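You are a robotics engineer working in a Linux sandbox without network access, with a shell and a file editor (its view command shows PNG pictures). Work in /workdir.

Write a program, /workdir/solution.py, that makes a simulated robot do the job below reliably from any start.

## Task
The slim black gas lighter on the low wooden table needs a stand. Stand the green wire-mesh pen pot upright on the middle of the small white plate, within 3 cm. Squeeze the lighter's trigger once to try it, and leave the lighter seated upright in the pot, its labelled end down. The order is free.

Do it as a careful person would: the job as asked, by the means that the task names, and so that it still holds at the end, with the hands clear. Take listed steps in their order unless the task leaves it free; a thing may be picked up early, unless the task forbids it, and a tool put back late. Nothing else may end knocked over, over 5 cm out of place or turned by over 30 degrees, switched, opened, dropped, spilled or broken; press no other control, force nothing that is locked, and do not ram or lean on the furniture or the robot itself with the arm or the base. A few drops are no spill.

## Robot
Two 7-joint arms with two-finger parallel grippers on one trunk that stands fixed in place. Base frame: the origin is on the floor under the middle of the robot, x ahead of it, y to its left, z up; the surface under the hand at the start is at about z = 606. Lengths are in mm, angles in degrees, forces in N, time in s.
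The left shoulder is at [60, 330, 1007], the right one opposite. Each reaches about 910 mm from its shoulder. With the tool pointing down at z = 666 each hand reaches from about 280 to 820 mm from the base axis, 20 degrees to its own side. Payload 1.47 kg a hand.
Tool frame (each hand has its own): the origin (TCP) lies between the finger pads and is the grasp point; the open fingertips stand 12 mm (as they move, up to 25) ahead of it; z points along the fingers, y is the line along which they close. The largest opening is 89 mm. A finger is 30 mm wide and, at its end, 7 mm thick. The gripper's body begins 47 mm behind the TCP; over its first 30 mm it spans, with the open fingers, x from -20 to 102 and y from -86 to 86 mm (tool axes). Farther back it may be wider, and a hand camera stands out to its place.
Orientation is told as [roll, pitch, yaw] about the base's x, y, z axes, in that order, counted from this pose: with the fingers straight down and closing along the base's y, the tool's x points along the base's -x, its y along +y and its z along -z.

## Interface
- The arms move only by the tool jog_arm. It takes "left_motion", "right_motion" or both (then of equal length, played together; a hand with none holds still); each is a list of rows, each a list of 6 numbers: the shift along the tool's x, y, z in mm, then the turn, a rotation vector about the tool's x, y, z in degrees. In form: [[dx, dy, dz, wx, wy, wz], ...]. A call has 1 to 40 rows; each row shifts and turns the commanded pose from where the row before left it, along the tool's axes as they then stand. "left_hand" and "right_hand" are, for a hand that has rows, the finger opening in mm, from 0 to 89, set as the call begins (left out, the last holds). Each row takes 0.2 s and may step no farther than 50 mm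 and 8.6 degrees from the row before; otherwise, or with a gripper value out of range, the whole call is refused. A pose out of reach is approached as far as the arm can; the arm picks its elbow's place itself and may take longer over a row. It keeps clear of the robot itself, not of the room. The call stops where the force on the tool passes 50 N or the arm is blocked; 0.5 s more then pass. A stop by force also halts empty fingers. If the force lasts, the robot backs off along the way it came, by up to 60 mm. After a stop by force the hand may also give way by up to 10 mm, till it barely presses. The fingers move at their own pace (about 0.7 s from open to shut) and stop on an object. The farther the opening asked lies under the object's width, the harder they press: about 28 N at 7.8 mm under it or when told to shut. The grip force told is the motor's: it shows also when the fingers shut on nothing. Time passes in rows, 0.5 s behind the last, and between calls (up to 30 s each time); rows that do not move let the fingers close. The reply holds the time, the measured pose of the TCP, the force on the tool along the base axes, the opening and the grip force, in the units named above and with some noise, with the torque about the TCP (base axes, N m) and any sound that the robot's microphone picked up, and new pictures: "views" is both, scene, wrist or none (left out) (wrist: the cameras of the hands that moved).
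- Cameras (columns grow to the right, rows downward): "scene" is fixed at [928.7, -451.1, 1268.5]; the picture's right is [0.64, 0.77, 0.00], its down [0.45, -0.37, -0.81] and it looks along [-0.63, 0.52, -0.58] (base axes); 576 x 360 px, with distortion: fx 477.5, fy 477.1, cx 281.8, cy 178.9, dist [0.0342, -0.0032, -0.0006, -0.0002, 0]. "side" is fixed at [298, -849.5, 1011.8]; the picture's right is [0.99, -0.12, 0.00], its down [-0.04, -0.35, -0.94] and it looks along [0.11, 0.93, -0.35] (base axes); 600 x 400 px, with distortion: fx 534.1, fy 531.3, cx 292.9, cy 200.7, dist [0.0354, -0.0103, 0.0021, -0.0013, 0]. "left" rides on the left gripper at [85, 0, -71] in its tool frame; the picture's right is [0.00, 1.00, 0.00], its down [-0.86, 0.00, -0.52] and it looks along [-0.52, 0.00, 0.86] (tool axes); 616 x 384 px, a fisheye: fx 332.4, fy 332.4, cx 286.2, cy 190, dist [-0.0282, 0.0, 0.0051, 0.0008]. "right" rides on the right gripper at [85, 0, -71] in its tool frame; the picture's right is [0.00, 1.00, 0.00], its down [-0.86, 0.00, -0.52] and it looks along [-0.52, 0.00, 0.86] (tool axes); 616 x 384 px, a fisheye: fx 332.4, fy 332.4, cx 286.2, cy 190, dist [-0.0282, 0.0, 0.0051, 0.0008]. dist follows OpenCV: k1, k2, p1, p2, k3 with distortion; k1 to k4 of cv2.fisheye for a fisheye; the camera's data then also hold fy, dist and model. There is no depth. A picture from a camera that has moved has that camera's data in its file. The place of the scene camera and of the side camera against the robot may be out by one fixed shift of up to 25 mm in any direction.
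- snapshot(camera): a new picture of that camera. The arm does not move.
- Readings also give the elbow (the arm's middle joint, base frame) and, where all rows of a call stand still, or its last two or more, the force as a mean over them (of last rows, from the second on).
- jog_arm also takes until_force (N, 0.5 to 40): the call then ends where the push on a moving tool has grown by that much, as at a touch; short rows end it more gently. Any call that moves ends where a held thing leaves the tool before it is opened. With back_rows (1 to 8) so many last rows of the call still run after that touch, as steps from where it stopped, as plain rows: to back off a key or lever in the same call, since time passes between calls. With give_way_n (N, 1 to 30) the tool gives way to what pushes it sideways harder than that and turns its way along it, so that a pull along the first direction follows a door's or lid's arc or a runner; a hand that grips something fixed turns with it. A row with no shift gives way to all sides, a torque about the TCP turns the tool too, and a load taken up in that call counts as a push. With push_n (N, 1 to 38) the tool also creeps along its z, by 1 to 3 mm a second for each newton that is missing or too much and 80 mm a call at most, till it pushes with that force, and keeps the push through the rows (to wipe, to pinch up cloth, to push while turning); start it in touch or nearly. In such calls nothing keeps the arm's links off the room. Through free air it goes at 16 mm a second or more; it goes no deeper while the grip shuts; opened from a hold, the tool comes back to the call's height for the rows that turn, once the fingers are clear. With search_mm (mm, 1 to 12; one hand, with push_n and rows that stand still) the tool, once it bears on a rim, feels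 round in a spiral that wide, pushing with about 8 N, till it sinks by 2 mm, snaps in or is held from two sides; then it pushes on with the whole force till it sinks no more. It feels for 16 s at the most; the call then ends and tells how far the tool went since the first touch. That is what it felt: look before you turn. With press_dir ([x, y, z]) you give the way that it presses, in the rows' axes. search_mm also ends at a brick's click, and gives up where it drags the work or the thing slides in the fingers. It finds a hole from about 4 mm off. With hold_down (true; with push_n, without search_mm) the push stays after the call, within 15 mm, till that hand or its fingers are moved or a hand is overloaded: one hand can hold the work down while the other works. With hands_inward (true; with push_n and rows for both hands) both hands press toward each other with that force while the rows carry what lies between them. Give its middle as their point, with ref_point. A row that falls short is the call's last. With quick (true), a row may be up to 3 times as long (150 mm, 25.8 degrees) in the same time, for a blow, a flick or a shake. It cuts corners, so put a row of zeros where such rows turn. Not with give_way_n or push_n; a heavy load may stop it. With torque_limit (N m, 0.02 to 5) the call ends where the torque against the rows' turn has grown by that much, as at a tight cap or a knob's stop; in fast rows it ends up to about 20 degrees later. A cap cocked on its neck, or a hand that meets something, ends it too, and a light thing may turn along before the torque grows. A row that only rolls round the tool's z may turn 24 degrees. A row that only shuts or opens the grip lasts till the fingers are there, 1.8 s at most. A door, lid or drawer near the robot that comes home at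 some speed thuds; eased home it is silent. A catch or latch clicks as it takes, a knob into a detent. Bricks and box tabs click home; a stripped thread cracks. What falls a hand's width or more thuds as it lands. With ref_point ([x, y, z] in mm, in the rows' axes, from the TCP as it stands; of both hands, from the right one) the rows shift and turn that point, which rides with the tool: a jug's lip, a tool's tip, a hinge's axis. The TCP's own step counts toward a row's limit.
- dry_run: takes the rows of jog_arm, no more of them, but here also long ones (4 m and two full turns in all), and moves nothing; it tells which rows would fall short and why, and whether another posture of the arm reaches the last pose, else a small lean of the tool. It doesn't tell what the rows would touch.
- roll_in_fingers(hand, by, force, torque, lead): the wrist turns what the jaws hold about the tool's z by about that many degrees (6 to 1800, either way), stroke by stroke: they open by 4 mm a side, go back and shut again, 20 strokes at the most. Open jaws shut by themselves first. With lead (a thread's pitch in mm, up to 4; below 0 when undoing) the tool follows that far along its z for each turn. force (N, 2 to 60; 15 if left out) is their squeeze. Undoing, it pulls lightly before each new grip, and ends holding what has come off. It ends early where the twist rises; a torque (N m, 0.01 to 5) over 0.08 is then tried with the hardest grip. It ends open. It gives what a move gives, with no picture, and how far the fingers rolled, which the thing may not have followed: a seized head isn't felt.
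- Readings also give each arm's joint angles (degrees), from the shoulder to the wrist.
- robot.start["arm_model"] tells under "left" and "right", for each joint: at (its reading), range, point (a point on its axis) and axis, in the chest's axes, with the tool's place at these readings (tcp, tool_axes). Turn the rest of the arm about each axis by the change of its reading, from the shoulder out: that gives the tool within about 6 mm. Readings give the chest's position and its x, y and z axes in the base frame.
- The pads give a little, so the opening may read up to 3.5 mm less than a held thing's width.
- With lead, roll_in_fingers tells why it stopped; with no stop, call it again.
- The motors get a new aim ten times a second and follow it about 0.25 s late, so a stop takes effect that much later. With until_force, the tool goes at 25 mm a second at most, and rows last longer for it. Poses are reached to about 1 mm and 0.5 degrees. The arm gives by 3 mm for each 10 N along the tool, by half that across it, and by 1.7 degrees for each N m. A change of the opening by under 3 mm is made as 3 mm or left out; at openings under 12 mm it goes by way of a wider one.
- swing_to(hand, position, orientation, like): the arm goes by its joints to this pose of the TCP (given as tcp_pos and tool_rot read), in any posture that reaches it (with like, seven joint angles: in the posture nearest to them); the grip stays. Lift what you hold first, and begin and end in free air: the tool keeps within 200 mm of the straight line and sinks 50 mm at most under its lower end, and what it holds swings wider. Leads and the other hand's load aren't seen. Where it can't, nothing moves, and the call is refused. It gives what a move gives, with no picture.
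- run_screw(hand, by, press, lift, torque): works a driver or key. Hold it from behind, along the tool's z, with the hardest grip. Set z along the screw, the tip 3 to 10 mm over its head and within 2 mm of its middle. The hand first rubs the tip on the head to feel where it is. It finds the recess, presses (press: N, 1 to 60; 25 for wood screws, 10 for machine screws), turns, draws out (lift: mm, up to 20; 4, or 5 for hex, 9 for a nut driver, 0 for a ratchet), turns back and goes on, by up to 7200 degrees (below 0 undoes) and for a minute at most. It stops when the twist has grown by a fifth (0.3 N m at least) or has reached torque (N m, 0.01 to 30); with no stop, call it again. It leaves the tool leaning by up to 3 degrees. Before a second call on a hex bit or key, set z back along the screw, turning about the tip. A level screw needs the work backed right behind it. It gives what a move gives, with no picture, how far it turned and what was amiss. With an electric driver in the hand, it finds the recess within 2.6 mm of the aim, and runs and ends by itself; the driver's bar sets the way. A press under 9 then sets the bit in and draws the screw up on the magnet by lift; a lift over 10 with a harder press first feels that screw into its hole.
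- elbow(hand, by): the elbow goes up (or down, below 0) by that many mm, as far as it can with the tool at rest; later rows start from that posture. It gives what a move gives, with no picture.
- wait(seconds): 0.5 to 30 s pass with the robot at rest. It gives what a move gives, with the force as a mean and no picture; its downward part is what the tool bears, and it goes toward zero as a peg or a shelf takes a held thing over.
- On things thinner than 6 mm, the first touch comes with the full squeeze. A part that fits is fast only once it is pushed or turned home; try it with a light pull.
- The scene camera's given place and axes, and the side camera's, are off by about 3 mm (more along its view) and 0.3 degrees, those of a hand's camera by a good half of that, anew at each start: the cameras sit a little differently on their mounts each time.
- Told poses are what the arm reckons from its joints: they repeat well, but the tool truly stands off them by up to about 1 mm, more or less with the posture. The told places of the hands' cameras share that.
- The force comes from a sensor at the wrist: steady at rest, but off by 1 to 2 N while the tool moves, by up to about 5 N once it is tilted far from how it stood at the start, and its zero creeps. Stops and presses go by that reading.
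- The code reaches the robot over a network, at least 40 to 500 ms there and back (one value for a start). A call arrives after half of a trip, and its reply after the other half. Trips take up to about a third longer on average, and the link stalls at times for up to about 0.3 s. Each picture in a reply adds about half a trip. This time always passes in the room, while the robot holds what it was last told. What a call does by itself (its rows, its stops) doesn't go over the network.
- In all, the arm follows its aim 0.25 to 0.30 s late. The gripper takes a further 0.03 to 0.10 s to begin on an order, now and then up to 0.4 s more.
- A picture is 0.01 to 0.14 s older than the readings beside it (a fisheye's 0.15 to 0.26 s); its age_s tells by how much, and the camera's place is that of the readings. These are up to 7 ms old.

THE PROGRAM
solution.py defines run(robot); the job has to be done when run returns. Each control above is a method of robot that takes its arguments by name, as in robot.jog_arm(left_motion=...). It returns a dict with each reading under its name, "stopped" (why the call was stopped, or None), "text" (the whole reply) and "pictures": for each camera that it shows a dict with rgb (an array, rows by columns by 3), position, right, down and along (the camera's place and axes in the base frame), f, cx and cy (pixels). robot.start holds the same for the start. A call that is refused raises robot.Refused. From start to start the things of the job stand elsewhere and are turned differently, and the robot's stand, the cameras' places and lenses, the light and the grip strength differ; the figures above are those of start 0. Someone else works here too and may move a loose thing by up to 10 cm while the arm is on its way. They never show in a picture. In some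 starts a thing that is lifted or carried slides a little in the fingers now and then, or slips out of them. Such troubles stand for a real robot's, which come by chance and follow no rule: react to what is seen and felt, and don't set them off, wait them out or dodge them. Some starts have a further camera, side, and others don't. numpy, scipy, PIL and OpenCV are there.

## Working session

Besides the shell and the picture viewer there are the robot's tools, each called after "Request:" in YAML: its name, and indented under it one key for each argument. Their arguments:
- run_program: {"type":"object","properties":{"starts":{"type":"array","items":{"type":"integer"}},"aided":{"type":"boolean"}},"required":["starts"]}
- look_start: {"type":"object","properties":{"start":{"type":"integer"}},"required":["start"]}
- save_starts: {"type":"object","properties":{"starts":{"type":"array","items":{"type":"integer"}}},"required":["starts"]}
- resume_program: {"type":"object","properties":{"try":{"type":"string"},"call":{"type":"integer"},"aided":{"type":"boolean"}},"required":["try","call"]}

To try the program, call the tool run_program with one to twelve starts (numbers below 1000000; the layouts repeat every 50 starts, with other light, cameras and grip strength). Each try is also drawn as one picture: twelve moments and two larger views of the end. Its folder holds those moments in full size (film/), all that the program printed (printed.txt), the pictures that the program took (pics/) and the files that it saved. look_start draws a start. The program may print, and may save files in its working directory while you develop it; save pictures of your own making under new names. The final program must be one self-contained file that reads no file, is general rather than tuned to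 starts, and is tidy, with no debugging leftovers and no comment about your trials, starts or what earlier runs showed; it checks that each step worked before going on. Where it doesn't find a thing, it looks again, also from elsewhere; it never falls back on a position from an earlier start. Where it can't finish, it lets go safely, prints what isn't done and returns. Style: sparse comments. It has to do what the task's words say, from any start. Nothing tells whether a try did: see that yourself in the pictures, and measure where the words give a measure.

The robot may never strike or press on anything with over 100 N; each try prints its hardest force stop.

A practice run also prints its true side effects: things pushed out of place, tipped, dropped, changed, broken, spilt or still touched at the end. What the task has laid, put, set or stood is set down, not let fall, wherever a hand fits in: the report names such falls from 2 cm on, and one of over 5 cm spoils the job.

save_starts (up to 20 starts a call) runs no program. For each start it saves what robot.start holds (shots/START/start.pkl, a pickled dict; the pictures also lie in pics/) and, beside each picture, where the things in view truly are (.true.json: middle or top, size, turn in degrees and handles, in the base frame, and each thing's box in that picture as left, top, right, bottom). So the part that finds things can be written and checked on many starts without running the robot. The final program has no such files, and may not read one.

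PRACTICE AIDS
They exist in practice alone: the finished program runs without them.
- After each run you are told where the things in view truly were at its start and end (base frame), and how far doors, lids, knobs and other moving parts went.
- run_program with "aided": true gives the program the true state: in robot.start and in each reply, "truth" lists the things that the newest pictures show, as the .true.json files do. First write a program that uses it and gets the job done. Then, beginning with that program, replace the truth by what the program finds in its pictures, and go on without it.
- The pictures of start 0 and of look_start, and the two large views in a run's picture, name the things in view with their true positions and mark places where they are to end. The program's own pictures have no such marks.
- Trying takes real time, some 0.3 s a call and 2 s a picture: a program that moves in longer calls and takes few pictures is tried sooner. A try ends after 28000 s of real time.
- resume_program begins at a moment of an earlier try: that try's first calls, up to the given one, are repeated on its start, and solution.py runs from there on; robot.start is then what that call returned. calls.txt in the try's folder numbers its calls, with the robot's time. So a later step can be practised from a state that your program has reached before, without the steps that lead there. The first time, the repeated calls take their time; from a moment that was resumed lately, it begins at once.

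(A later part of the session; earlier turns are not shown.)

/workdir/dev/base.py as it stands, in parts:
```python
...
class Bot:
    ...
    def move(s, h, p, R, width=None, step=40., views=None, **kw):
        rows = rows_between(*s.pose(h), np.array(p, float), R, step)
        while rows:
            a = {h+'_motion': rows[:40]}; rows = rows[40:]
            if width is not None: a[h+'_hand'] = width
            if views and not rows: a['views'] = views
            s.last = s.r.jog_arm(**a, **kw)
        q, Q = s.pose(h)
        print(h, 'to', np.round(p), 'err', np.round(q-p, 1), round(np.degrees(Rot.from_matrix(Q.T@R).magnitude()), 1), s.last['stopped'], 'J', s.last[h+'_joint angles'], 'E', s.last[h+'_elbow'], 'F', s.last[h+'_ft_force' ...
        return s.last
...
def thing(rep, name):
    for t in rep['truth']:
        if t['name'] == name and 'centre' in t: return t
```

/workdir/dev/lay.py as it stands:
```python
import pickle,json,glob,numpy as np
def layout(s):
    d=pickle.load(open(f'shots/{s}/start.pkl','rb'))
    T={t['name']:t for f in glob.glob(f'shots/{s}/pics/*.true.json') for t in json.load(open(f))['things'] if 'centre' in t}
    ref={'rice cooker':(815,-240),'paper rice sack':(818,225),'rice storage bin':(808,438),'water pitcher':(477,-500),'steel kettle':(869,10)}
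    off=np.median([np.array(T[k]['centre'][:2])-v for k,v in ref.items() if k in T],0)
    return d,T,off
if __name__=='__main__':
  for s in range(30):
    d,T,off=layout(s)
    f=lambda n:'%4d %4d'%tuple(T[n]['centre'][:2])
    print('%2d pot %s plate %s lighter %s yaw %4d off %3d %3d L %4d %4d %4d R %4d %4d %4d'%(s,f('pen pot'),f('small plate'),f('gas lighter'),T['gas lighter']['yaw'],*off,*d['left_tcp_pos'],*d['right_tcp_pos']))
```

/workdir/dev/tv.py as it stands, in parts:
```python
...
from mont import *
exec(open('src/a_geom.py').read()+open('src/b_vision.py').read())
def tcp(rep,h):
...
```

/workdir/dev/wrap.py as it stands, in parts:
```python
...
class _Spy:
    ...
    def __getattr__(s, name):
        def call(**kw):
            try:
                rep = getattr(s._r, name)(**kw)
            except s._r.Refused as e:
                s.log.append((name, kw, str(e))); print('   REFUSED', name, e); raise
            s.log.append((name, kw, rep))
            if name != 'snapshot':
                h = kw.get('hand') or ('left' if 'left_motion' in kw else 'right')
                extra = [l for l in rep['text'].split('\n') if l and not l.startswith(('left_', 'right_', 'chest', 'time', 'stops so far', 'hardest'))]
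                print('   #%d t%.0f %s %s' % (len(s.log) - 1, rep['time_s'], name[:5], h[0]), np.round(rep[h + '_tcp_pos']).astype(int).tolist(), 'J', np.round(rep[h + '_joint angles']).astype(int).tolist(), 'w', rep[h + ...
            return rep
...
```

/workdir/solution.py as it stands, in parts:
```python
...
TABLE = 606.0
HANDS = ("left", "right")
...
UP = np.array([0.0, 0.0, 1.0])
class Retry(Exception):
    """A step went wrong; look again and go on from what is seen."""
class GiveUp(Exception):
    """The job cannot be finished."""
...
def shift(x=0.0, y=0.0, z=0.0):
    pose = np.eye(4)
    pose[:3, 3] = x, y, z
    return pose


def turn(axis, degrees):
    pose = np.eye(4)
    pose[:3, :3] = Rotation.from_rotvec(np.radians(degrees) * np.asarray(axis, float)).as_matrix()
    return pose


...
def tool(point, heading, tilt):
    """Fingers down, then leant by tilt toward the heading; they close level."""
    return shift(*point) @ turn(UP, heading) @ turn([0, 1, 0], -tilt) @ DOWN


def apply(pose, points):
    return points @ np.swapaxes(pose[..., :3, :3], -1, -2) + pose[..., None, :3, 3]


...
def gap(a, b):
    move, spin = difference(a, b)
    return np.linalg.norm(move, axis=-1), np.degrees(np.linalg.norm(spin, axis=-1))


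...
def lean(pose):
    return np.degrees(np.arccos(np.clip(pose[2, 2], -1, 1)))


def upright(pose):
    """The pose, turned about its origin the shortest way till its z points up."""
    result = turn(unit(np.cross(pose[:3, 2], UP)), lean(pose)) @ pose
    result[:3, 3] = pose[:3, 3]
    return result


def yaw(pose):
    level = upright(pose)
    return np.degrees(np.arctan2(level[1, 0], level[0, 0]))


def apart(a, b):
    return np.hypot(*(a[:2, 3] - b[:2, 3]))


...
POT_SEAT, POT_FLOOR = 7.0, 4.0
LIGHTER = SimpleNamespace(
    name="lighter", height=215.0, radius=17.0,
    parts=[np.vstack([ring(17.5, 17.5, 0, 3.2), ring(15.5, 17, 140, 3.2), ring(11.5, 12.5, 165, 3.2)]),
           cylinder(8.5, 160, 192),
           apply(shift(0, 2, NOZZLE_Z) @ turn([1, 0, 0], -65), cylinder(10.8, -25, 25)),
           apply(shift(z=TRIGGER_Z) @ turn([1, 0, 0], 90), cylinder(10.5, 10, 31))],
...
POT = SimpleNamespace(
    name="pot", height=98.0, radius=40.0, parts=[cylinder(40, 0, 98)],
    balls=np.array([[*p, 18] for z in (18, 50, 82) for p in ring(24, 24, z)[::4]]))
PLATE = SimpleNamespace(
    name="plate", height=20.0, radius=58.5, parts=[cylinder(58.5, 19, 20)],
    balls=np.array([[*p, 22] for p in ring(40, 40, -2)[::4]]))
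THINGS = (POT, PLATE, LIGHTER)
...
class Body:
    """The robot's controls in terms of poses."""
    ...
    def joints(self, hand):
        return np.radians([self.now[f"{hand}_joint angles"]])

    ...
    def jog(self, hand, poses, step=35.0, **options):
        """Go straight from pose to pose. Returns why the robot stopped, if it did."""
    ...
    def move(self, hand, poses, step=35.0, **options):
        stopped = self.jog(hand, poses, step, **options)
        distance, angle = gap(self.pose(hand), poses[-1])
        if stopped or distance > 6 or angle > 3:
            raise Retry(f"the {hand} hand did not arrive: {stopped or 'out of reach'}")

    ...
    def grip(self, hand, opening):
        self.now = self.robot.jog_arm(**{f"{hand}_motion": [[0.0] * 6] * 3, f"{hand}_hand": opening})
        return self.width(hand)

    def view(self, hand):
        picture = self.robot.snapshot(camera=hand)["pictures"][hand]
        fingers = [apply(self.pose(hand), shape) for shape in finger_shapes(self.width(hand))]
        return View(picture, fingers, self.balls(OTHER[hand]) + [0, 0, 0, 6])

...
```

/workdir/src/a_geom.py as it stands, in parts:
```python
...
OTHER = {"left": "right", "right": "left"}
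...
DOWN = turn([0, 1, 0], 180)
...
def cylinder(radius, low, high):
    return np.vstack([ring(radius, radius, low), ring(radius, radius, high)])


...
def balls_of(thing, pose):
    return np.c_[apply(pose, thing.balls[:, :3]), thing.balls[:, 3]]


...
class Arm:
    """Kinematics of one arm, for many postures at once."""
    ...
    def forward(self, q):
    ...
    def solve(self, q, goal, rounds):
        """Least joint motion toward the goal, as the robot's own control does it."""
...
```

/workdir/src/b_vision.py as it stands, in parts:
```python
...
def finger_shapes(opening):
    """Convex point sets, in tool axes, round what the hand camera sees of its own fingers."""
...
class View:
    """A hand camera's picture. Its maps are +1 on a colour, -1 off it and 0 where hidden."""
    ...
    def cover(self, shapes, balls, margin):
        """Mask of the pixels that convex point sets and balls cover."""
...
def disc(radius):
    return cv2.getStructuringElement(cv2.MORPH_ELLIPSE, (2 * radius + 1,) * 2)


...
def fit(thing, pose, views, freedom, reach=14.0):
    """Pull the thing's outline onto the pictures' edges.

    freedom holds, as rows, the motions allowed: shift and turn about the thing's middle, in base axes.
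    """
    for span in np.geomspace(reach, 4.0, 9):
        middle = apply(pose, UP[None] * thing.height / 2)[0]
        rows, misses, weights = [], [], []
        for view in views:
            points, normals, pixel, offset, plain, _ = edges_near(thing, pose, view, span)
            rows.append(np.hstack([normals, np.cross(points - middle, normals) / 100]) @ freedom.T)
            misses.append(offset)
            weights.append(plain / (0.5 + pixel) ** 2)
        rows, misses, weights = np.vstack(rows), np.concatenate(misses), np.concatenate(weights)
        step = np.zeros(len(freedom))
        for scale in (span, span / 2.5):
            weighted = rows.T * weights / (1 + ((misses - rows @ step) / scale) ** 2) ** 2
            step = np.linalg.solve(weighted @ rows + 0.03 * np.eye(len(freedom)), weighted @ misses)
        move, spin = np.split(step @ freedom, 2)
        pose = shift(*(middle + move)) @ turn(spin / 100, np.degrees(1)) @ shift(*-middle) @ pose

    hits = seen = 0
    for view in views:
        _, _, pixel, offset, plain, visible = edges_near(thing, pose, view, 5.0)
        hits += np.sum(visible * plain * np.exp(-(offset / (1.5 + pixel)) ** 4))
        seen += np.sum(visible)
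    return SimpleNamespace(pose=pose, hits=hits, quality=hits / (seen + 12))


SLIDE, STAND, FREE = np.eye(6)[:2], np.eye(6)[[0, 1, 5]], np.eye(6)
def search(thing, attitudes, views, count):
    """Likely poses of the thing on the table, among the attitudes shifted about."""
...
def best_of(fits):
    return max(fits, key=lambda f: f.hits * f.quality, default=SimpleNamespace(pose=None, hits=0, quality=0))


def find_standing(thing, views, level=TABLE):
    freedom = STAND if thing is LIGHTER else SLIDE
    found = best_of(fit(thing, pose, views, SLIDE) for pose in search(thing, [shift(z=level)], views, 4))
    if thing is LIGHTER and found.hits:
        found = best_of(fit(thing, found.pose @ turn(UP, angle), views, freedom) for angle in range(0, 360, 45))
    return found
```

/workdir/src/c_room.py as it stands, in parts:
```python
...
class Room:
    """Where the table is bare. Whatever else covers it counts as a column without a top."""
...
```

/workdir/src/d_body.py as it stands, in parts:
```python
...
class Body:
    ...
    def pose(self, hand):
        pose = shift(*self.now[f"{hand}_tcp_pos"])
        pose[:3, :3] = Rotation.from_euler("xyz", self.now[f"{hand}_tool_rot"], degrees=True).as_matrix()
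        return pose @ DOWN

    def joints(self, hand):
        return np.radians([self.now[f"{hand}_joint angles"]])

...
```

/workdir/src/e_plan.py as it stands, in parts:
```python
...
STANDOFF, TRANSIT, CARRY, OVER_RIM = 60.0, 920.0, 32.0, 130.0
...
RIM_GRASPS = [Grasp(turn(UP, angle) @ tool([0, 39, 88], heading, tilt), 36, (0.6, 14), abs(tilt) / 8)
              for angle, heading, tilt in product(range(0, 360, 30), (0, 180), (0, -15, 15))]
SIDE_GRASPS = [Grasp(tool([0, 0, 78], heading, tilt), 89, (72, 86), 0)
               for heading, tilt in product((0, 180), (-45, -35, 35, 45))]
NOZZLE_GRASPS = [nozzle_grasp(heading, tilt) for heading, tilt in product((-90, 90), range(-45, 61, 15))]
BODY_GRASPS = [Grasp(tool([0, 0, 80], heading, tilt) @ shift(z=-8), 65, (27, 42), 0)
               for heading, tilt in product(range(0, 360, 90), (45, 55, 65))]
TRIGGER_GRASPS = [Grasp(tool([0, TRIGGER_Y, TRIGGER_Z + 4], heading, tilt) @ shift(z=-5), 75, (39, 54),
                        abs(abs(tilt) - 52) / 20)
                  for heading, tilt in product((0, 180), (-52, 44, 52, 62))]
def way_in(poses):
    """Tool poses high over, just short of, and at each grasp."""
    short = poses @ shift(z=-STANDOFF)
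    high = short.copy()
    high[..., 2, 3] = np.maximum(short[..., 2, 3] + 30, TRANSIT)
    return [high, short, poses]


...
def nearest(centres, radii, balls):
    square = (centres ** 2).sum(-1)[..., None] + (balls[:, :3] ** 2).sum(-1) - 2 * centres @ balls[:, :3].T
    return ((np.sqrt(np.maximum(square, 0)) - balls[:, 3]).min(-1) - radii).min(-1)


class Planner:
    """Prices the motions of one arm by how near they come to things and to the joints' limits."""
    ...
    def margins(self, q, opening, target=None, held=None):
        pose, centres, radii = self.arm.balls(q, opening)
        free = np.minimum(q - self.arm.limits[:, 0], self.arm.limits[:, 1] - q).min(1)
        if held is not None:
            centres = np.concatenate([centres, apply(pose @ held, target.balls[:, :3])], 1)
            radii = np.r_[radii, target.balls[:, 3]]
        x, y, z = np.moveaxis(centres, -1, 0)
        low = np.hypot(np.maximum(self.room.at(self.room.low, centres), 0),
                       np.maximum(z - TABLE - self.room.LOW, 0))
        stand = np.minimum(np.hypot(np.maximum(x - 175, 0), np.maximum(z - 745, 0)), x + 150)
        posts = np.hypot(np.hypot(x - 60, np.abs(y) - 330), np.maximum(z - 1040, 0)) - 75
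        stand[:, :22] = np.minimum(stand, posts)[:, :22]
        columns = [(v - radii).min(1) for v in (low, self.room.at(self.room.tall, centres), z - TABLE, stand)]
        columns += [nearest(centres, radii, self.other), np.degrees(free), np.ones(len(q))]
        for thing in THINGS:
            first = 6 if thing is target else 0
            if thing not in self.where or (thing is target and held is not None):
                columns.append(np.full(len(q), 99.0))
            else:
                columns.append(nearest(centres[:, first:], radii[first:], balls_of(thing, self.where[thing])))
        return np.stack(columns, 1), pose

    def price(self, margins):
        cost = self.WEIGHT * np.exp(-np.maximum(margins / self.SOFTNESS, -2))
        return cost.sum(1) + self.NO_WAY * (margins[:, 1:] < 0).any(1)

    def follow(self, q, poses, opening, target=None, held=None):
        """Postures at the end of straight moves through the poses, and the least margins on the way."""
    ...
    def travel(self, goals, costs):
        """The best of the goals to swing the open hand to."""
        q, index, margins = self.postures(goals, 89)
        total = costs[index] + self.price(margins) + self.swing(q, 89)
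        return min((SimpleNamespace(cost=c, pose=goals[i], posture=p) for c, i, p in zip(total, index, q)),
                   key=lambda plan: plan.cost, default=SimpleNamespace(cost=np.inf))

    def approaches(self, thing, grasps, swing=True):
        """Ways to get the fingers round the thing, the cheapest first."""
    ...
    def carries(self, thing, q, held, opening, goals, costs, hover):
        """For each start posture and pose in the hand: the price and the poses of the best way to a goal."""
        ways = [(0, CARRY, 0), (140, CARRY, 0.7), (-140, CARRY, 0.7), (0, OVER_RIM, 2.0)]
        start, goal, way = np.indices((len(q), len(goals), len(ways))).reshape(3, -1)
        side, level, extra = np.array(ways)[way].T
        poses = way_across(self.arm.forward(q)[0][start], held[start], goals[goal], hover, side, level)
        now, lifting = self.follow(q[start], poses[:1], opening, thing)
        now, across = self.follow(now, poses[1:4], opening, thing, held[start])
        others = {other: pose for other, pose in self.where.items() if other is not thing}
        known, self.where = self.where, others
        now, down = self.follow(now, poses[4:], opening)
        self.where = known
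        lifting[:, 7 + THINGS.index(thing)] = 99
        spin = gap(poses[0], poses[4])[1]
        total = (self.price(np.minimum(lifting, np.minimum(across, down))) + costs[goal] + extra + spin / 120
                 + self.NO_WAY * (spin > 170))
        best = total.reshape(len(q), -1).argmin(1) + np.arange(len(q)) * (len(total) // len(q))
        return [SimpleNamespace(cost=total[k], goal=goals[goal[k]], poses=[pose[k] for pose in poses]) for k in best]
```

```bash
cd /workdir; python - <<'E'
s=open('src/e_plan.py').read()
old=s[s.index("        for thing in THINGS:\n            first = 6"):s.index("        return np.stack(columns, 1), pose")]
new='''        for thing in THINGS:
            first = 6 if thing is target else 0
            balls = balls_of(thing, self.where.get(thing, shift(z=-1000)))
            columns.append(nearest(centres[:, first:], radii[first:], balls))
'''
s=s.replace(old,new)
old=s[s.index("        now, lifting = self.follow"):s.index("        best = total.reshape")]
new='''        now, up = self.follow(q[start], poses[:1], opening)
        now, across = self.follow(now, poses[1:4], opening, thing, held[start])
        now, down = self.follow(now, poses[4:], opening)
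        least = np.minimum(up, np.minimum(across, down))
        least[:, 7 + THINGS.index(thing)] = 99
        spin = gap(poses[0], poses[4])[1]
        total = self.price(least) + costs[goal] + extra + spin / 120 + self.NO_WAY * (spin > 170)
'''
s=s.replace(old,new)
open('src/e_plan.py','w').write(s)

s=open('src/b_vision.py').read()
s=s[:s.index("def find_standing")]+'''def refine(thing, pose, views, level):
    """The fit of a thing that stands near the pose on a surface of height level."""
    pose = shift(z=level - pose[2, 3]) @ upright(pose)
    return fit(thing, pose, views, STAND if thing is LIGHTER else SLIDE)


def find_standing(thing, views, level_at):
    places = search(thing, [shift(z=TABLE)], views, 4)
    found = best_of(fit(thing, shift(z=level_at(pose) - TABLE) @ pose, views, SLIDE) for pose in places)
    if found.hits:
        angles = range(0, 360, 45 if thing is LIGHTER else 360)
        found = best_of(refine(thing, found.pose @ turn(UP, a), views, level_at(found.pose)) for a in angles)
    return found


def find_lying(thing, views):
    rolls, radius, arc = ((0, 180), 17, 360) if thing is LIGHTER else ((0,), 40, 180)
    attitudes = [shift(z=TABLE + radius) @ turn(UP, angle) @ turn([0, 1, 0], 90) @ turn(UP, roll)
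                 @ shift(z=-thing.height / 2) for angle, roll in product(range(0, arc, 15), rolls)]
    found = best_of(fit(thing, pose, views, FREE, 20) for pose in search(thing, attitudes, views, 8))
    if found.hits and thing is LIGHTER:
        found = best_of(fit(thing, found.pose @ turn(UP, angle), views, FREE) for angle in range(0, 360, 90))
    return found


def find_leaning(pot, views):
    """The lighter's fit when it leans on the pot's rim."""
    guesses = [pot @ turn(UP, way) @ shift(-19, 0, POT_FLOOR + 6) @ turn([0, 1, 0], 23) @ turn(UP, angle)
               for way, angle in product(range(0, 360, 30), range(0, 360, 90))]
    return best_of(fit(LIGHTER, pose, views, FREE, 20) for pose in guesses)
'''
open('src/b_vision.py','w').write(s)
E
cat > src/f_job.py <<'E'


# ---------------------------------------------------------------- the job

# Places for a hand to look from: x, y toward its own side, tilt.
LOOKOUTS = [(390, 190, -15), (540, 150, -15), (400, 320, -12), (330, 120, -25), (480, 260, 0), (600, 110, -30)]
SEEN = 0.36


class Job:
    def __init__(self, robot):
        self.body, self.room = Body(robot), None
        self.where, self.set_down = {}, set()
        self.squeezed, self.squeezes = False, 0
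        self.hand = self.load = None

    def planner(self, hand):
        return Planner(self.body, hand, self.room, self.where)

    # ---- looking

    def look(self):
        return [self.body.view(hand) for hand in HANDS]

    def level_at(self, thing, pose):
        support, rise = {POT: (PLATE, POT_SEAT), LIGHTER: (POT, POT_FLOOR)}.get(thing, (None, 0))
        if support in self.where and apart(pose, self.where[support]) < 30 and lean(self.where[support]) < 30:
            return self.where[support][2, 3] + rise
        return TABLE

    def locate(self, thing, views):
        """Find the thing, first where it was, then anywhere; False if it is not to be seen."""
        last = self.where.get(thing)
        found = best_of([])
        if last is not None and lean(last) > 5:
            found = fit(thing, last, views, FREE)
        elif last is not None:
            found = refine(thing, last, views, self.level_at(thing, last))
        if found.quality < 0.55:
            found = best_of([found, find_standing(thing, views, lambda pose: self.level_at(thing, pose))])
        if found.quality < 0.55 and thing is not PLATE:
            fallen = [find_lying(thing, views)]
            if found.hits:
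                fallen.append(fit(thing, found.pose, views, FREE, 20))
            if thing is LIGHTER and POT in self.where:
                fallen.append(find_leaning(self.where[POT], views))
            fallen = best_of(fallen)
            if fallen.quality > 1.25 * found.quality and lean(fallen.pose) > 5:
                found = fallen
        if found.quality >= SEEN:
            self.where[thing] = found.pose
        return found.quality >= SEEN

    def locate_all(self, views):
        """Returns the things that are not to be seen."""
        return [thing for thing in (PLATE, POT, LIGHTER) if not self.locate(thing, views)]

    def go_to(self, hand, places):
        side = self.body.arms[hand].side
        options = np.array([(*place, heading) for place in places for heading in (0, 12 * side, -30 * side)])
        goals = np.array([tool([x, y * side, 965], heading, tilt) for x, y, tilt, _, heading in options])
        plan = self.planner(hand).travel(goals, options[:, 3] + np.abs(options[:, 4]) / 40)
        if plan.cost < Planner.NO_WAY:
            self.body.swing(hand, plan.pose, plan.posture)
        return plan.cost < Planner.NO_WAY

    def park(self, hand):
        if not self.go_to(hand, [(x, y, -12, (340 - y) / 30) for x, y in product((350, 410), (200, 270, 340))]):
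            print(f"The {hand} arm finds no way aside.")

    def explore(self):
        """Look from one place after another till the room is mapped and all things are found."""
        views = []
        for count, place in enumerate(LOOKOUTS, 1):
            for hand in HANDS:
                if self.room:
                    self.go_to(hand, [(*place, 0)])
                else:
                    now, (x, y, tilt) = self.body.pose(hand), place
                    self.body.move(hand, [shift(z=max(0, 900 - now[2, 3])) @ now,
                                          tool([x, y * self.body.arms[hand].side, 960], 0, tilt)])
            views += self.look()
            missing = self.locate_all(views)
            self.room = Room(views, list(self.where.items()))
            if count >= 3 and not missing:
                break
        for hand in HANDS:
            self.park(hand)
        if missing:
            raise GiveUp("cannot find the " + " or the ".join(thing.name for thing in missing))

    def survey(self):
        if not self.room or self.locate_all(self.look()):
            self.explore()

    # ---- the state of the job

    def pot_on_plate(self):
        pot = self.where[POT]
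        return POT in self.set_down and apart(pot, self.where[PLATE]) < 14 and lean(pot) < 7

    def lighter_in_pot(self):
        x, y, z = (np.linalg.inv(self.where[POT]) @ self.where[LIGHTER])[:3, 3]
        return np.hypot(x, y) < 36 and -10 < z < 60

    def lighter_seated(self):
        return LIGHTER in self.set_down and self.lighter_in_pot() and lean(self.where[LIGHTER]) < 7

    def undone(self):
        known = len(self.where) == len(THINGS)
        steps = {"the pot is not on the plate": known and self.pot_on_plate(),
                 "the lighter is not seated in the pot": known and self.lighter_seated(),
                 "the trigger is not squeezed": self.squeezed}
        return [text for text, done in steps.items() if not done]

    # ---- moving things

    def aims(self, thing, support):
        """Poses to set the thing down in, on its support or else on the bare table, and their costs."""
        if support is None:
            spots = np.array([shift(x, y, TABLE) for x, y in product(range(370, 600, 35), range(-300, 310, 35))])
            space = [self.room.at(self.room.low, spots[:, :3, 3])]
            space += [nearest(spots[:, None, :3, 3], 0, balls_of(other, pose))
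                      for other, pose in self.where.items() if other is not thing]
            way = np.linalg.norm(spots[:, :2, 3] - self.where[thing][:2, 3], axis=1)
            spots = spots[np.argsort(way / 5 - np.minimum(np.min(space, 0), 140))[:1]]
        else:
            base = self.where[support]
            spots = [shift(*base[:2, 3], self.level_at(thing, base))]
        goals = np.array([spot @ turn(UP, angle) for spot in spots for angle in range(0, 360, 30)])
        costs = np.zeros(len(goals))
        if support is POT and not self.squeezed:
            for i, goal in enumerate(goals[:6]):
                plans = [plan for hand in HANDS for plan in Planner(
                    self.body, hand, self.room, {**self.where, LIGHTER: goal}
                ).approaches(LIGHTER, TRIGGER_GRASPS, swing=False)]
                costs[i::6] = min([plan.cost for plan in plans], default=50)
        return goals, costs, {POT: POT.height + 22, PLATE: CARRY - POT_SEAT, None: CARRY}[support]

    def plan_pick(self, thing, grasps, support):
        aims, options = self.aims(thing, support), []
        for hand in HANDS:
            planner = self.planner(hand)
            plans = planner.approaches(thing, grasps)[:14]
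            if plans:
                carries = planner.carries(thing, np.array([plan.end for plan in plans]),
                                          np.linalg.inv([plan.grasp.pose for plan in plans]),
                                          grasps[0].widths[1], *aims)
                options += [(plan.cost + carry.cost, plan) for plan, carry in zip(plans, carries)]
        cost, plan = min(options, key=lambda option: option[0], default=(np.inf, None))
        return plan if cost < Planner.NO_WAY else None

    def reach(self, thing, plan):
        """Bring the open fingers round the thing, checking on the way that it is still there."""
        body, hand, planned = self.body, plan.hand, self.where[thing]
        self.hand = hand
        body.swing(hand, plan.high, plan.posture)
        body.grip(hand, plan.grasp.opening)
        for _ in range(5):
            before = self.where[thing]
            body.move(hand, [before @ plan.grasp.pose @ shift(z=-STANDOFF)], 25)
            if not self.locate(thing, self.look()):
                raise Retry(f"the {thing.name} is not to be seen under the hand")
            distance, angle = gap(planned, self.where[thing])
            if distance > 20 or angle > 25:
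                raise Retry(f"the {thing.name} is not where it was")
            distance, angle = gap(before, self.where[thing])
            if distance < 2 and angle < 4:
                break
        body.move(hand, [self.where[thing] @ plan.grasp.pose], 5, until_force=6)

    def pick(self, thing, plan):
        self.reach(thing, plan)
        self.set_down.discard(thing)
        low, high = plan.grasp.widths
        if not low < self.body.grip(plan.hand, 0) < high:
            raise Retry(f"the fingers did not shut on the {thing.name}")
        self.load = SimpleNamespace(thing=thing, grasp=plan.grasp, width=self.body.width(plan.hand),
                                    held=np.linalg.inv(plan.grasp.pose))
        if thing is LIGHTER and self.lighter_in_pot():
            middle = self.where[POT] @ shift(z=POT_FLOOR + 12)
            self.bear([shift(*middle[:3, 3]) @ turn(UP, yaw(self.where[thing])) @ plan.grasp.pose], 8)

    def bear(self, poses, step):
        """Move the load, and see that it is still in the fingers."""
        stopped = self.body.jog(self.hand, poses, step)
        self.feel_load()
        if stopped or gap(self.body.pose(self.hand), poses[-1])[0] > 6:
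            raise Retry(f"the carry was cut short: {stopped or 'out of reach'}")

    def feel_load(self):
        if self.body.width(self.hand) < min(self.load.grasp.widths[0], self.load.width - 0.5):
            thing, self.load = self.load.thing, None
            raise Retry(f"the {thing.name} has slipped out of the fingers")

    def see_load(self, views):
        pose, load = self.body.pose(self.hand), self.load
        found = fit(load.thing, pose @ load.held, views, FREE)
        if found.quality < 0.5:
            guesses = [pose @ shift(z=slide) @ turn([0, 1, 0], swing) @ load.held
                       for slide, swing in product((0, 15), (-24, -12, 0, 12, 24))]
            found = best_of([found] + [fit(load.thing, guess, views, FREE, 20) for guess in guesses])
        if found.quality >= SEEN:
            load.held = np.linalg.inv(pose) @ found.pose
        self.where[load.thing] = pose @ load.held
        return found.quality >= SEEN

    def carry(self, support):
        """Take the load over its support, or over bare table. Returns the pose to set it down in."""
        hand, load = self.hand, self.load
        for _ in range(4):
            goals, costs, hover = self.aims(load.thing, support)
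            plan = self.planner(hand).carries(load.thing, self.body.joints(hand), load.held[None],
                                              load.width, goals, costs, hover)[0]
            if plan.cost >= Planner.NO_WAY:
                raise Retry(f"there is no way to carry the {load.thing.name}")
            goal = plan.goal
            self.bear(plan.poses[:4], 22)
            for _ in range(5):
                views = self.look()
                self.see_load(views)
                if support:
                    if not self.locate(support, views) or lean(self.where[support]) > 7:
                        raise Retry(f"the {support.name} is not to be seen standing under the {load.thing.name}")
                    base = self.where[support]
                    goal = shift(*base[:2, 3], self.level_at(load.thing, base))
                    if apart(goal, plan.goal) > 20:
                        break
                goal = shift(*goal[:3, 3]) @ turn(UP, yaw(self.where[load.thing]))
                distance, angle = gap(self.where[load.thing], shift(z=hover) @ goal)
                if distance < 2.5 and angle < 1.5:
                    return goal
                self.bear([shift(z=hover) @ goal @ np.linalg.inv(load.held)], 10)
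            else:
                return goal
        raise Retry(f"the {support.name} does not stay in its place")

    def lower(self, goal):
        """Let the load down till it bears, and let go."""
        body, hand, load = self.body, self.hand, self.load
        end = goal @ np.linalg.inv(load.held)
        for height, step, force in ((9, 5, 6), (-9, 1.5, 3)):
            for _ in range(3):
                stopped = body.jog(hand, [shift(z=height) @ end], step, until_force=force)
                self.feel_load()
                if not stopped or body.pose(hand)[2, 3] < end[2, 3] + 9:
                    break
            else:
                self.bear([shift(z=20) @ body.pose(hand)], 10)
                raise Retry(f"the {load.thing.name} meets something on its way down")
        body.grip(hand, load.grasp.opening)
        self.where[load.thing], self.load = goal, None

    def withdraw(self):
        if self.hand:
            hand, self.hand = self.hand, None
            now = self.body.pose(hand)
            if now[2, 3] < TRANSIT + 40:
                self.body.jog(hand, way_in(now)[1:2], 12)
                self.body.jog(hand, way_in(now)[:1])
            self.body.grip(hand, 89)
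            self.park(hand)

    def transfer(self, thing, grasps, support):
        plan = self.plan_pick(thing, grasps, support)
        if plan:
            self.pick(thing, plan)
            self.lower(self.carry(support))
            if support:
                self.set_down.add(thing)
        return bool(plan)

    def squeeze(self):
        plans = [plan for hand in HANDS for plan in self.planner(hand).approaches(LIGHTER, TRIGGER_GRASPS)]
        if not plans:
            return False
        plan = min(plans, key=lambda plan: plan.cost)
        self.reach(LIGHTER, plan)
        self.squeezes += 1
        width = self.body.grip(plan.hand, 34)
        self.squeezed = "click" in self.body.now["text"] or 41 < width < 46.5
        self.body.grip(plan.hand, plan.grasp.opening)
        return True

    def advance(self):
        """Do the next thing that is not done."""
        lighter, pot = self.where[LIGHTER], self.where[POT]
        standing = lean(lighter) < 35
        in_the_way = not self.pot_on_plate() and (self.lighter_in_pot() or apart(lighter, self.where[PLATE]) < 90)
        if standing and not in_the_way:
            if not self.pot_on_plate():
                grasps = RIM_GRASPS if lean(pot) < 45 else SIDE_GRASPS
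                if self.transfer(POT, grasps, PLATE) or self.transfer(POT, grasps, None):
                    return
            elif self.lighter_seated() and self.squeeze() or self.transfer(LIGHTER, NOZZLE_GRASPS, POT):
                return
        if not (standing and self.transfer(LIGHTER, NOZZLE_GRASPS, None)
                or self.transfer(LIGHTER, BODY_GRASPS, None)):
            raise GiveUp("there is no safe way to take hold")

    def let_go(self):
        """Set down what the hand holds and take the hand away."""
        if self.load:
            try:
                self.lower(self.carry(None))
            except Retry as why:
                print(f"Setting down where it is: {why}.")
                if self.load:
                    down = shift(z=TABLE - self.where[self.load.thing][2, 3] - 10) @ self.body.pose(self.hand)
                    self.body.jog(self.hand, [down], 3, until_force=4)
        if self.hand:
            self.body.grip(self.hand, min(89, self.body.width(self.hand) + 30))
        self.load = None
        self.withdraw()

    def work(self):
        for _ in range(16):
            try:
                self.survey()
                if not self.undone():
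                    return
                if self.squeezes >= 3 and not self.squeezed:
                    raise GiveUp("the trigger does not give")
                self.advance()
                self.withdraw()
            except (Retry, self.body.robot.Refused) as why:
                print(f"Looking again: {why}.")
                self.let_go()
        self.survey()


def run(robot):
    job = Job(robot)
    try:
        job.work()
    except (GiveUp, Retry, robot.Refused) as why:
        print(f"Stopping: {why}.")
    undone = job.undone()
    print("Not done: " + "; ".join(undone) + "." if undone else "The job is done.")
E
cat > dev/build.sh <<'E'
#!/bin/bash
cd /workdir; cat src/[a-f]_*.py > solution.py
[ "$1" = dev ] && cat dev/wrap.py dev/trace.py >> solution.py
python -m py_compile solution.py; rm -rf __pycache__; wc -l solution.py
E
chmod +x dev/build.sh
cat > dev/trace.py <<'E'

_NAMES = {'pot': 'pen pot', 'plate': 'small plate', 'lighter': 'gas lighter'}
def _truth(thing):
    for _, _, rep in SPY.log[::-1][:3]:
        for t in (rep.get('truth') or []) if isinstance(rep, dict) else []:
            if t['name'] == _NAMES[thing.name] and 'centre' in t: return t
def _desc(thing, pose):
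    if pose is None: return 'none'
    c = apply(pose, np.array([[0, 2 if thing is LIGHTER else 0, thing.height / 2]]))[0]; t = _truth(thing)
    s = '%s at %s lean %.1f' % (thing.name, np.round(c).astype(int).tolist(), lean(pose))
    if t: s += ' | err %s tilt %s' % (np.round(c - t['centre'], 1).tolist(), t['tilt']) + (' dyaw %.0f' % ((yaw(pose) - t['yaw'] + 180) % 360 - 180) if thing is LIGHTER else '')
    return s
_Q = []
_fit = fit
def fit(*a, **k):
    f = _fit(*a, **k); _Q.append(f); return f
def _qual(pose):
    return [' q%.2f h%.0f n%d' % (f.quality, f.hits, len(_Q)) for f in _Q if f.pose is pose] or [' best q%.2f n%d' % (max(f.quality for f in _Q), len(_Q))]
def _wrap(cls, name, after):
    old = getattr(cls, name)
    def new(self, *a, **k):
        t0 = _time.process_time(); r = old(self, *a, **k); print(' ', name, after(self, r, *a), '(%.1fs)' % (_time.process_time() - t0)); return r
    setattr(cls, name, new)
def _loc(s, r, th, v):
    o = '%s %s%s' % (r, _desc(th, s.where.get(th)), _qual(s.where.get(th))[0]); _Q.clear(); return o
def _see(s, r, v):
    th = s.load.thing; o = '%s %s best q%.2f n%d slid %s' % (r, _desc(th, s.where[th]), max(f.quality for f in _Q), len(_Q), np.round(gap(np.eye(4), s.load.held @ s.load.grasp.pose), 1)); _Q.clear(); return o
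_wrap(Job, 'locate', _loc); _wrap(Job, 'see_load', _see)
_wrap(Job, 'plan_pick', lambda s, r, th, g, sup: '%s->%s ' % (th.name, sup and sup.name) + ('%s cost %.1f tilt %.0f' % (r.hand, r.cost, 180 - lean(r.high)) if r else 'NONE'))
E
dev/build.sh dev
```

```text
1114 solution.py
```

```bash
cd /workdir; cat > dev/fake.py <<'E'
import sys,pickle,time,io,contextlib,os; sys.path.insert(0,'dev'); os.environ['OMP_NUM_THREADS']=os.environ['OPENBLAS_NUM_THREADS']='1'
from lay import layout
import glob
for f in sorted(glob.glob('src/[a-f]_*.py')): exec(compile(open(f).read(),f,'exec'))
cv2.setNumThreads(1)
NAMES={'pot':'pen pot','plate':'small plate','lighter':'gas lighter'}
class Refused(Exception): pass
BOX=dict(bin=(608,350,606,1008,525,1000,(200,200,195)),beaker=(612,380,1000,732,500,1200,(200,200,200)),wall=(-500,537,0,1500,900,2000,(170,165,160)),
 cooker=(630,-367,606,1000,-112,785,(200,200,190)),sack=(742,157,606,896,293,1025,(150,125,70)),kettle=(785,-75,606,950,95,840,(160,160,160)),pitcher=(425,-552,606,560,-448,865,(190,190,195)),back=(1050,-900,0,1200,900,2000,(170,165,160)))
class Fake:
    Refused=Refused
    def __init__(s,n,events=None):
        d,T,off=layout(n); s.d=d; s.off=off; s.arms={h:Arm(h,d) for h in HANDS}; s.q={h:np.radians([d[h+'_joint angles']]) for h in HANDS}
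        s.w={h:88.8 for h in HANDS}; s.hold=None; s.t=0; s.events=events or {}; s.clicks=0; s.calls=0; s.clear={}; s.jm=99; s.notes=[]
        s.P={th:shift(*T[NAMES[th.name]]['centre'][:2],TABLE)@turn(UP,T[NAMES[th.name]]['yaw'])@shift(y=-2 if th is LIGHTER else 0) for th in THINGS}
        s.box={k:(np.r_[v[:3]]+[*off,0],np.r_[v[3:6]]+[*off,0],v[6]) for k,v in BOX.items()}
        p=d['pictures']['left']; s.cam=p; v,u=np.indices((384,616)); x,y=(u-p['cx'])/p['f'],(v-p['cy'])/p['fy']; r=np.hypot(x,y)+1e-9
        th=np.linspace(0,1.5,200); a=np.interp(r,th*np.polyval([*p['dist'][::-1],1],th**2),th); s.rays=np.stack([np.sin(a)*x/r,np.sin(a)*y/r,np.cos(a)],-1).astype(np.float32)
        s.start=dict(d); s.start.update(s.reply())
    def tcp(s,h): return s.arms[h].forward(s.q[h])[0][0]
    def reply(s,stopped=None,text=''):
        r=dict(stopped=stopped,text=text,time_s=s.t); s.calls+=1
        for h in HANDS:
            T=s.tcp(h); r.update({h+'_tcp_pos':T[:3,3].tolist(),h+'_tool_rot':Rotation.from_matrix((T@DOWN)[:3,:3]).as_euler('xyz',degrees=True).tolist(),h+'_joint angles':np.degrees(s.q[h][0]).tolist(),h+'_width':s.w[h],h+'_ft_force':[0,0,0],h+'_gripper_force':0})
        return r
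    def level(s,th):
        sup,rise={POT:(PLATE,7),LIGHTER:(POT,4)}[th]
        return s.P[sup][2,3]+rise if apart(s.P[th],s.P[sup])<25 else TABLE
    def step(s,h):
        if s.hold and s.hold[0]==h: s.P[s.hold[1]]=s.tcp(h)@s.hold[2]
        _,c,r=s.arms[h].balls(s.q[h],s.w[h]); c=c[0]
        if s.hold and s.hold[0]==h: b=balls_of(s.hold[1],s.P[s.hold[1]]); c=np.vstack([c,b[:,:3]]); r=np.r_[r,b[:,3]]
        for k,(lo,hi,_) in s.box.items():
            d=np.linalg.norm(np.maximum(np.maximum(lo-c,c-hi),0),axis=1)-r
            if k=='pitcher': d=np.hypot(np.maximum(np.hypot(*(c[:,:2]-[477,-500]-s.off).T)-54,0),np.maximum(c[:,2]-865,0))-r
            s.clear[k]=min(s.clear.get(k,999),d.min())
        o=OTHER[h]; _,c2,r2=s.arms[o].balls(s.q[o],s.w[o]); s.clear['arm']=min(s.clear.get('arm',999),nearest(c[None],r,np.c_[c2[0],r2])[0])
        s.jm=min(s.jm,np.degrees(np.minimum(s.q[h]-s.arms[h].limits[:,0],s.arms[h].limits[:,1]-s.q[h]).min()))
        for k in list(s.events):
            if s.events[k](s,h): s.notes.append(k); del s.events[k]
    def jog_arm(s,until_force=None,**kw):
        h='left' if 'left_motion' in kw else 'right'; rows=np.array(kw[h+'_motion']); text=''
        assert len(rows)<=40 and np.linalg.norm(rows[:,:3],axis=1).max()<=50 and np.linalg.norm(rows[:,3:],axis=1).max()<=8.6
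        if h+'_hand' in kw:
            w=kw[h+'_hand']
            if s.hold and s.hold[0]==h and w>s.w[h]:
                th=s.hold[1]; s.hold=None
                if s.P[th][2,3]-s.level(th)>3: s.notes.append('FELL %s %.0f'%(th.name,s.P[th][2,3]-s.level(th)))
                s.P[th]=shift(z=s.level(th)-s.P[th][2,3])@upright(s.P[th])
            if w<s.w[h]:
                for th,G,W in ((POT,RIM_GRASPS,4),(POT,SIDE_GRASPS,79),(LIGHTER,NOZZLE_GRASPS,21.6),(LIGHTER,BODY_GRASPS,34),(LIGHTER,TRIGGER_GRASPS,45.2)):
                    loc=np.linalg.inv(s.P[th])@s.tcp(h); p=loc[:3,3]
                    ok=any(np.hypot(np.hypot(*p[:2])-np.hypot(*g.pose[:2,3]),p[2]-g.pose[2,3])<8 if th is POT else gap(loc,g.pose)[0]<8 and gap(loc,g.pose)[1]<15 for g in G)
                    if ok and w<W<s.w[h]:
                        w=W
                        if G is TRIGGER_GRASPS: s.clicks+=1; text='heard: click'
                        else: s.hold=(h,th,np.linalg.inv(loc))
            s.w[h]=w
        T=s.tcp(h); had=s.hold
        for row in rows:
            T=T@shift(*row[:3])@turn(row[3:],1); s.t+=.2
            if not row.any(): continue
            s.q[h]=s.arms[h].solve(s.q[h],T[None],3); s.step(h)
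            if had and not s.hold: return s.reply('held thing left')
            if until_force and s.hold and s.P[s.hold[1]][2,3]<s.level(s.hold[1]): return s.reply('force')
        s.t+=.7; return s.reply(text=text)
    def swing_to(s,hand,position,orientation,like):
        a,b=s.q[hand],np.radians([like])
        for k in np.linspace(0,1,25): s.q[hand]=a+k*(b-a); s.step(hand)
        s.t+=1+np.degrees(np.abs(b-a).max())/50; return s.reply()
    def snapshot(s,camera):
        T=s.tcp(camera); eye=apply(T,np.array([[85,0,-71.]]))[0]; A=np.array([[0,1,0],[-.857,0,-.515],[-.515,0,.857]])@T[:3,:3].T
        D=s.rays@A.astype(np.float32); D[np.abs(D)<1e-6]=1e-6; t=((TABLE-eye[2])/D[...,2]); X=eye[:2]+t[...,None]*D[...,:2]-s.off
        rgb=np.full((384,616,3),(90,90,90),np.uint8); tab=(t>0)&(X[...,0]>270)&(X[...,1]>-640); rgb[tab]=(150,95,45); depth=np.where(t>0,t,1e5)
        for lo,hi,col in s.box.values():
            a,b=np.float32(lo-eye)/D,np.float32(hi-eye)/D; m,M=np.minimum(a,b),np.maximum(a,b); n=np.maximum(np.maximum(m[...,0],m[...,1]),m[...,2]); f=np.minimum(np.minimum(M[...,0],M[...,1]),M[...,2]); hit=(n<f)&(n>0)&(n<depth); rgb[hit]=col; depth[hit]=n[hit]
        pic=dict(s.cam,position=eye,right=A[0],down=A[1],along=A[2],rgb=rgb)
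        v=View.__new__(View); v.eye,v.axes,v.focal,v.centre,v.dist,v.size=eye,A,np.array([pic['f'],pic['fy']]),np.array([pic['cx'],pic['cy']]),np.array(pic['dist']),(384,616)
        for th,col in ((PLATE,(235,235,235)),(LIGHTER,(25,22,22)),(POT,(50,130,70))):
            if (s.P[th][:3,3]-eye)@A[2]<20: continue
            m=v.cover([apply(s.P[th],p) for p in th.parts],[],0)
            if th is POT: yy,xx=np.indices(m.shape); m&=((yy%7<4)|(xx%7<4))|(cv2.erode(np.uint8(m),disc(3))==0)|v.cover([apply(s.P[th],cylinder(40,0,3))],[],0)
            rgb[m]=col
        rgb[v.cover([apply(T,p) for p in finger_shapes(s.w[camera])],[],0)]=20
        return dict(pictures={camera:pic})
def trial(n,events=None,verbose=False):
    r=Fake(n,events); t0=time.process_time(); out=io.StringIO(); picks=[]; old=Job.reach
    def reach(self,th,plan): picks.append('%s%s%.0f/%.0f'%(th.name[0],plan.hand[0].upper(),180-lean(plan.high),plan.cost)); return old(self,th,plan)
    Job.reach=reach
    try:
        with contextlib.redirect_stdout(sys.stdout if verbose else out): run(r)
    finally: Job.reach=old
    print('%2d'%n,*picks,'| err %.0f %.0f clicks %d t%.0f cpu%.0f jm%.0f'%(apart(r.P[POT],r.P[PLATE]),apart(r.P[LIGHTER],r.P[POT]),r.clicks,r.t,time.process_time()-t0,r.jm),{k:int(v) for k,v in r.clear.items() if v<35},*r.notes,out.getvalue().replace('\n',' ').replace('The job is done.','OK')[:300],flush=True)
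    return r
if __name__=='__main__':
    for n in map(int,sys.argv[1:]): trial(n)
E
python dev/fake.py 2 2>&1 | tail -12
```

```text
 2 pR0/2 lL15/3 lL52/3 | err 0 2 clicks 1 t109 cpu7 jm-4 {} OK 
```

```bash
cd /workdir; (python dev/fake.py $(seq 0 14) > /tmp/a.txt 2>&1 &  python dev/fake.py $(seq 15 29) > /tmp/b.txt 2>&1; wait); cat /tmp/a.txt /tmp/b.txt | cut -c1-330
```

```text
 0 lL45/7 lL15/2 lL15/2 lL15/2 lL15/2 lL15/2 lL15/2 lL15/2 lL15/2 lL15/2 lL15/2 lL15/2 lL15/2 lL15/2 lL15/2 lL15/2 | err 339 542 clicks 0 t405 cpu39 jm4 {} The right arm finds no way aside. Not done: the pot is not on the plate; the lighter is not seated in the pot; the trigger is not squeezed. 
 1 pR15/7 lL15/4 lL30/3 lL30/3 lL30/3 lL30/3 lL30/3 lL30/3 lL30/3 lL30/3 lL30/3 lL30/3 lL30/3 lL30/3 lL30/3 lL30/3 | err 0 212 clicks 0 t416 cpu35 jm12 {} The right arm finds no way aside. Not done: the lighter is not seated in the pot; the trigger is not squeezed. 
 2 pR0/2 lL15/3 lL52/3 | err 0 2 clicks 1 t109 cpu7 jm-4 {} OK 
 3 pR15/4 lL30/18 lL62/3 | err 0 0 clicks 1 t107 cpu6 jm7 {'bin': 18, 'beaker': 24, 'sack': -12, 'arm': 29} The right arm finds no way aside. OK 
 4 pR0/5 lL0/2 lL62/3 | err 0 1 clicks 1 t115 cpu7 jm-20 {'cooker': 32} OK 
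 5 pR0/3 lL30/8 lL62/3 | err 0 1 clicks 1 t115 cpu7 jm12 {'bin': 24} OK 
 6 pR0/3 lL0/3 lL52/3 | err 0 0 clicks 1 t103 cpu6 jm10 {} OK 
 7 pL0/1 lL15/6 lL62/3 | err 0 1 clicks 1 t114 cpu7 jm1 {} OK 
 8 lL15/2 lL15/2 lL15/2 lL15/2 lL15/2 lL15/2 lL15/2 lL15/2 lL15/2 lL15/2 lL15/2 lL15/2 lL15/2 lL15/2 lL15/2 lL15/2 | err 353 503 clicks 0 t394 cpu34 jm7 {} The right arm finds no way aside. Not done: the pot is not on the plate; the lighter is not seated in the pot; the trigger is not squeezed. 
 9 pL0/2 lL0/2 lL52/3 | err 0 1 clicks 1 t103 cpu6 jm11 {} OK 
10 pR15/5 lL30/11 lL52/3 | err 0 1 clicks 1 t115 cpu6 jm9 {'bin': -4, 'beaker': 24, 'wall': 16} OK 
11 pL0/2 lL0/1 lL52/3 | err 0 1 clicks 1 t104 cpu7 jm5 {'wall': 16} OK 
12 pR0/2 lL45/10 | err 0 244 clicks 0 t69 cpu11 jm8 {} Looking again: the lighter is not where it was. Stopping: there is no safe way to take hold. Not done: the lighter is not seated in the pot; the trigger is not squeezed. 
13 pR15/4 | err 0 325 clicks 0 t45 cpu4 jm-34 {'bin': 5, 'beaker': 34, 'wall': 21} The left arm finds no way aside. Stopping: there is no safe way to take hold. Not done: the lighter is not seated in the pot; the trigger is not squeezed. 
14 pR0/2 lL15/13 lL52/3 | err 0 1 clicks 1 t105 cpu6 jm-16 {'bin': 0, 'beaker': 11, 'arm': 17} The right arm finds no way aside. OK 
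15 pL0/3 lL0/2 lR52/4 | err 0 1 clicks 1 t105 cpu7 jm11 {'arm': 24} OK 
16 pR0/2 lL15/2 lR62/3 | err 0 1 clicks 1 t108 cpu13 jm5 {'bin': 28} OK 
17 pR0/2 lL0/1 lL52/3 | err 0 1 clicks 1 t98 cpu8 jm9 {} The right arm finds no way aside. OK 
18 pL0/1 lL0/11 | err 0 1 clicks 0 t89 cpu21 jm10 {'sack': -7} Stopping: there is no safe way to take hold. Not done: the lighter is not seated in the pot; the trigger is not squeezed. 
19 pR0/3 lL15/3 lL52/3 | err 0 2 clicks 1 t124 cpu6 jm-20 {} OK 
20 pL0/1 lL45/6 lL44/11 | err 0 0 clicks 1 t109 cpu21 jm3 {'wall': 22} The left arm finds no way aside. OK 
21 pR15/4 lR15/3 lL62/3 | err 0 2 clicks 1 t115 cpu12 jm-5 {} OK 
22 pR0/4 lL0/3 | err 0 36 clicks 0 t97 cpu18 jm2 {'arm': -7} Stopping: there is no safe way to take hold. Not done: the lighter is not seated in the pot; the trigger is not squeezed. 
23 pL0/1 lL30/6 lL62/3 | err 0 1 clicks 1 t109 cpu7 jm-3 {} OK 
24 pR0/8 lL15/5 lL52/4 | err 0 1 clicks 1 t113 cpu6 jm11 {'beaker': 34, 'pitcher': 12} OK 
25 pR15/7 lL15/3 lL62/3 | err 0 0 clicks 1 t106 cpu11 jm12 {} Stopping: there is no safe way to take hold. Not done: the lighter is not seated in the pot. 
26 pL0/1 lL0/2 lL62/3 | err 0 2 clicks 1 t111 cpu7 jm7 {'wall': 30} OK 
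27 pR0/4 | err 0 222 clicks 0 t47 cpu4 jm6 {} The right arm finds no way aside. Stopping: there is no safe way to take hold. Not done: the lighter is not seated in the pot; the trigger is not squeezed. 
28 pR15/4 lL15/11 lR52/4 | err 0 2 clicks 1 t103 cpu15 jm-1 {'bin': 13, 'beaker': 11, 'sack': 14} The right arm finds no way aside. OK 
29 pR15/6 lL15/2 lR62/3 | err 0 0 clicks 1 t110 cpu6 jm7 {} OK 
```

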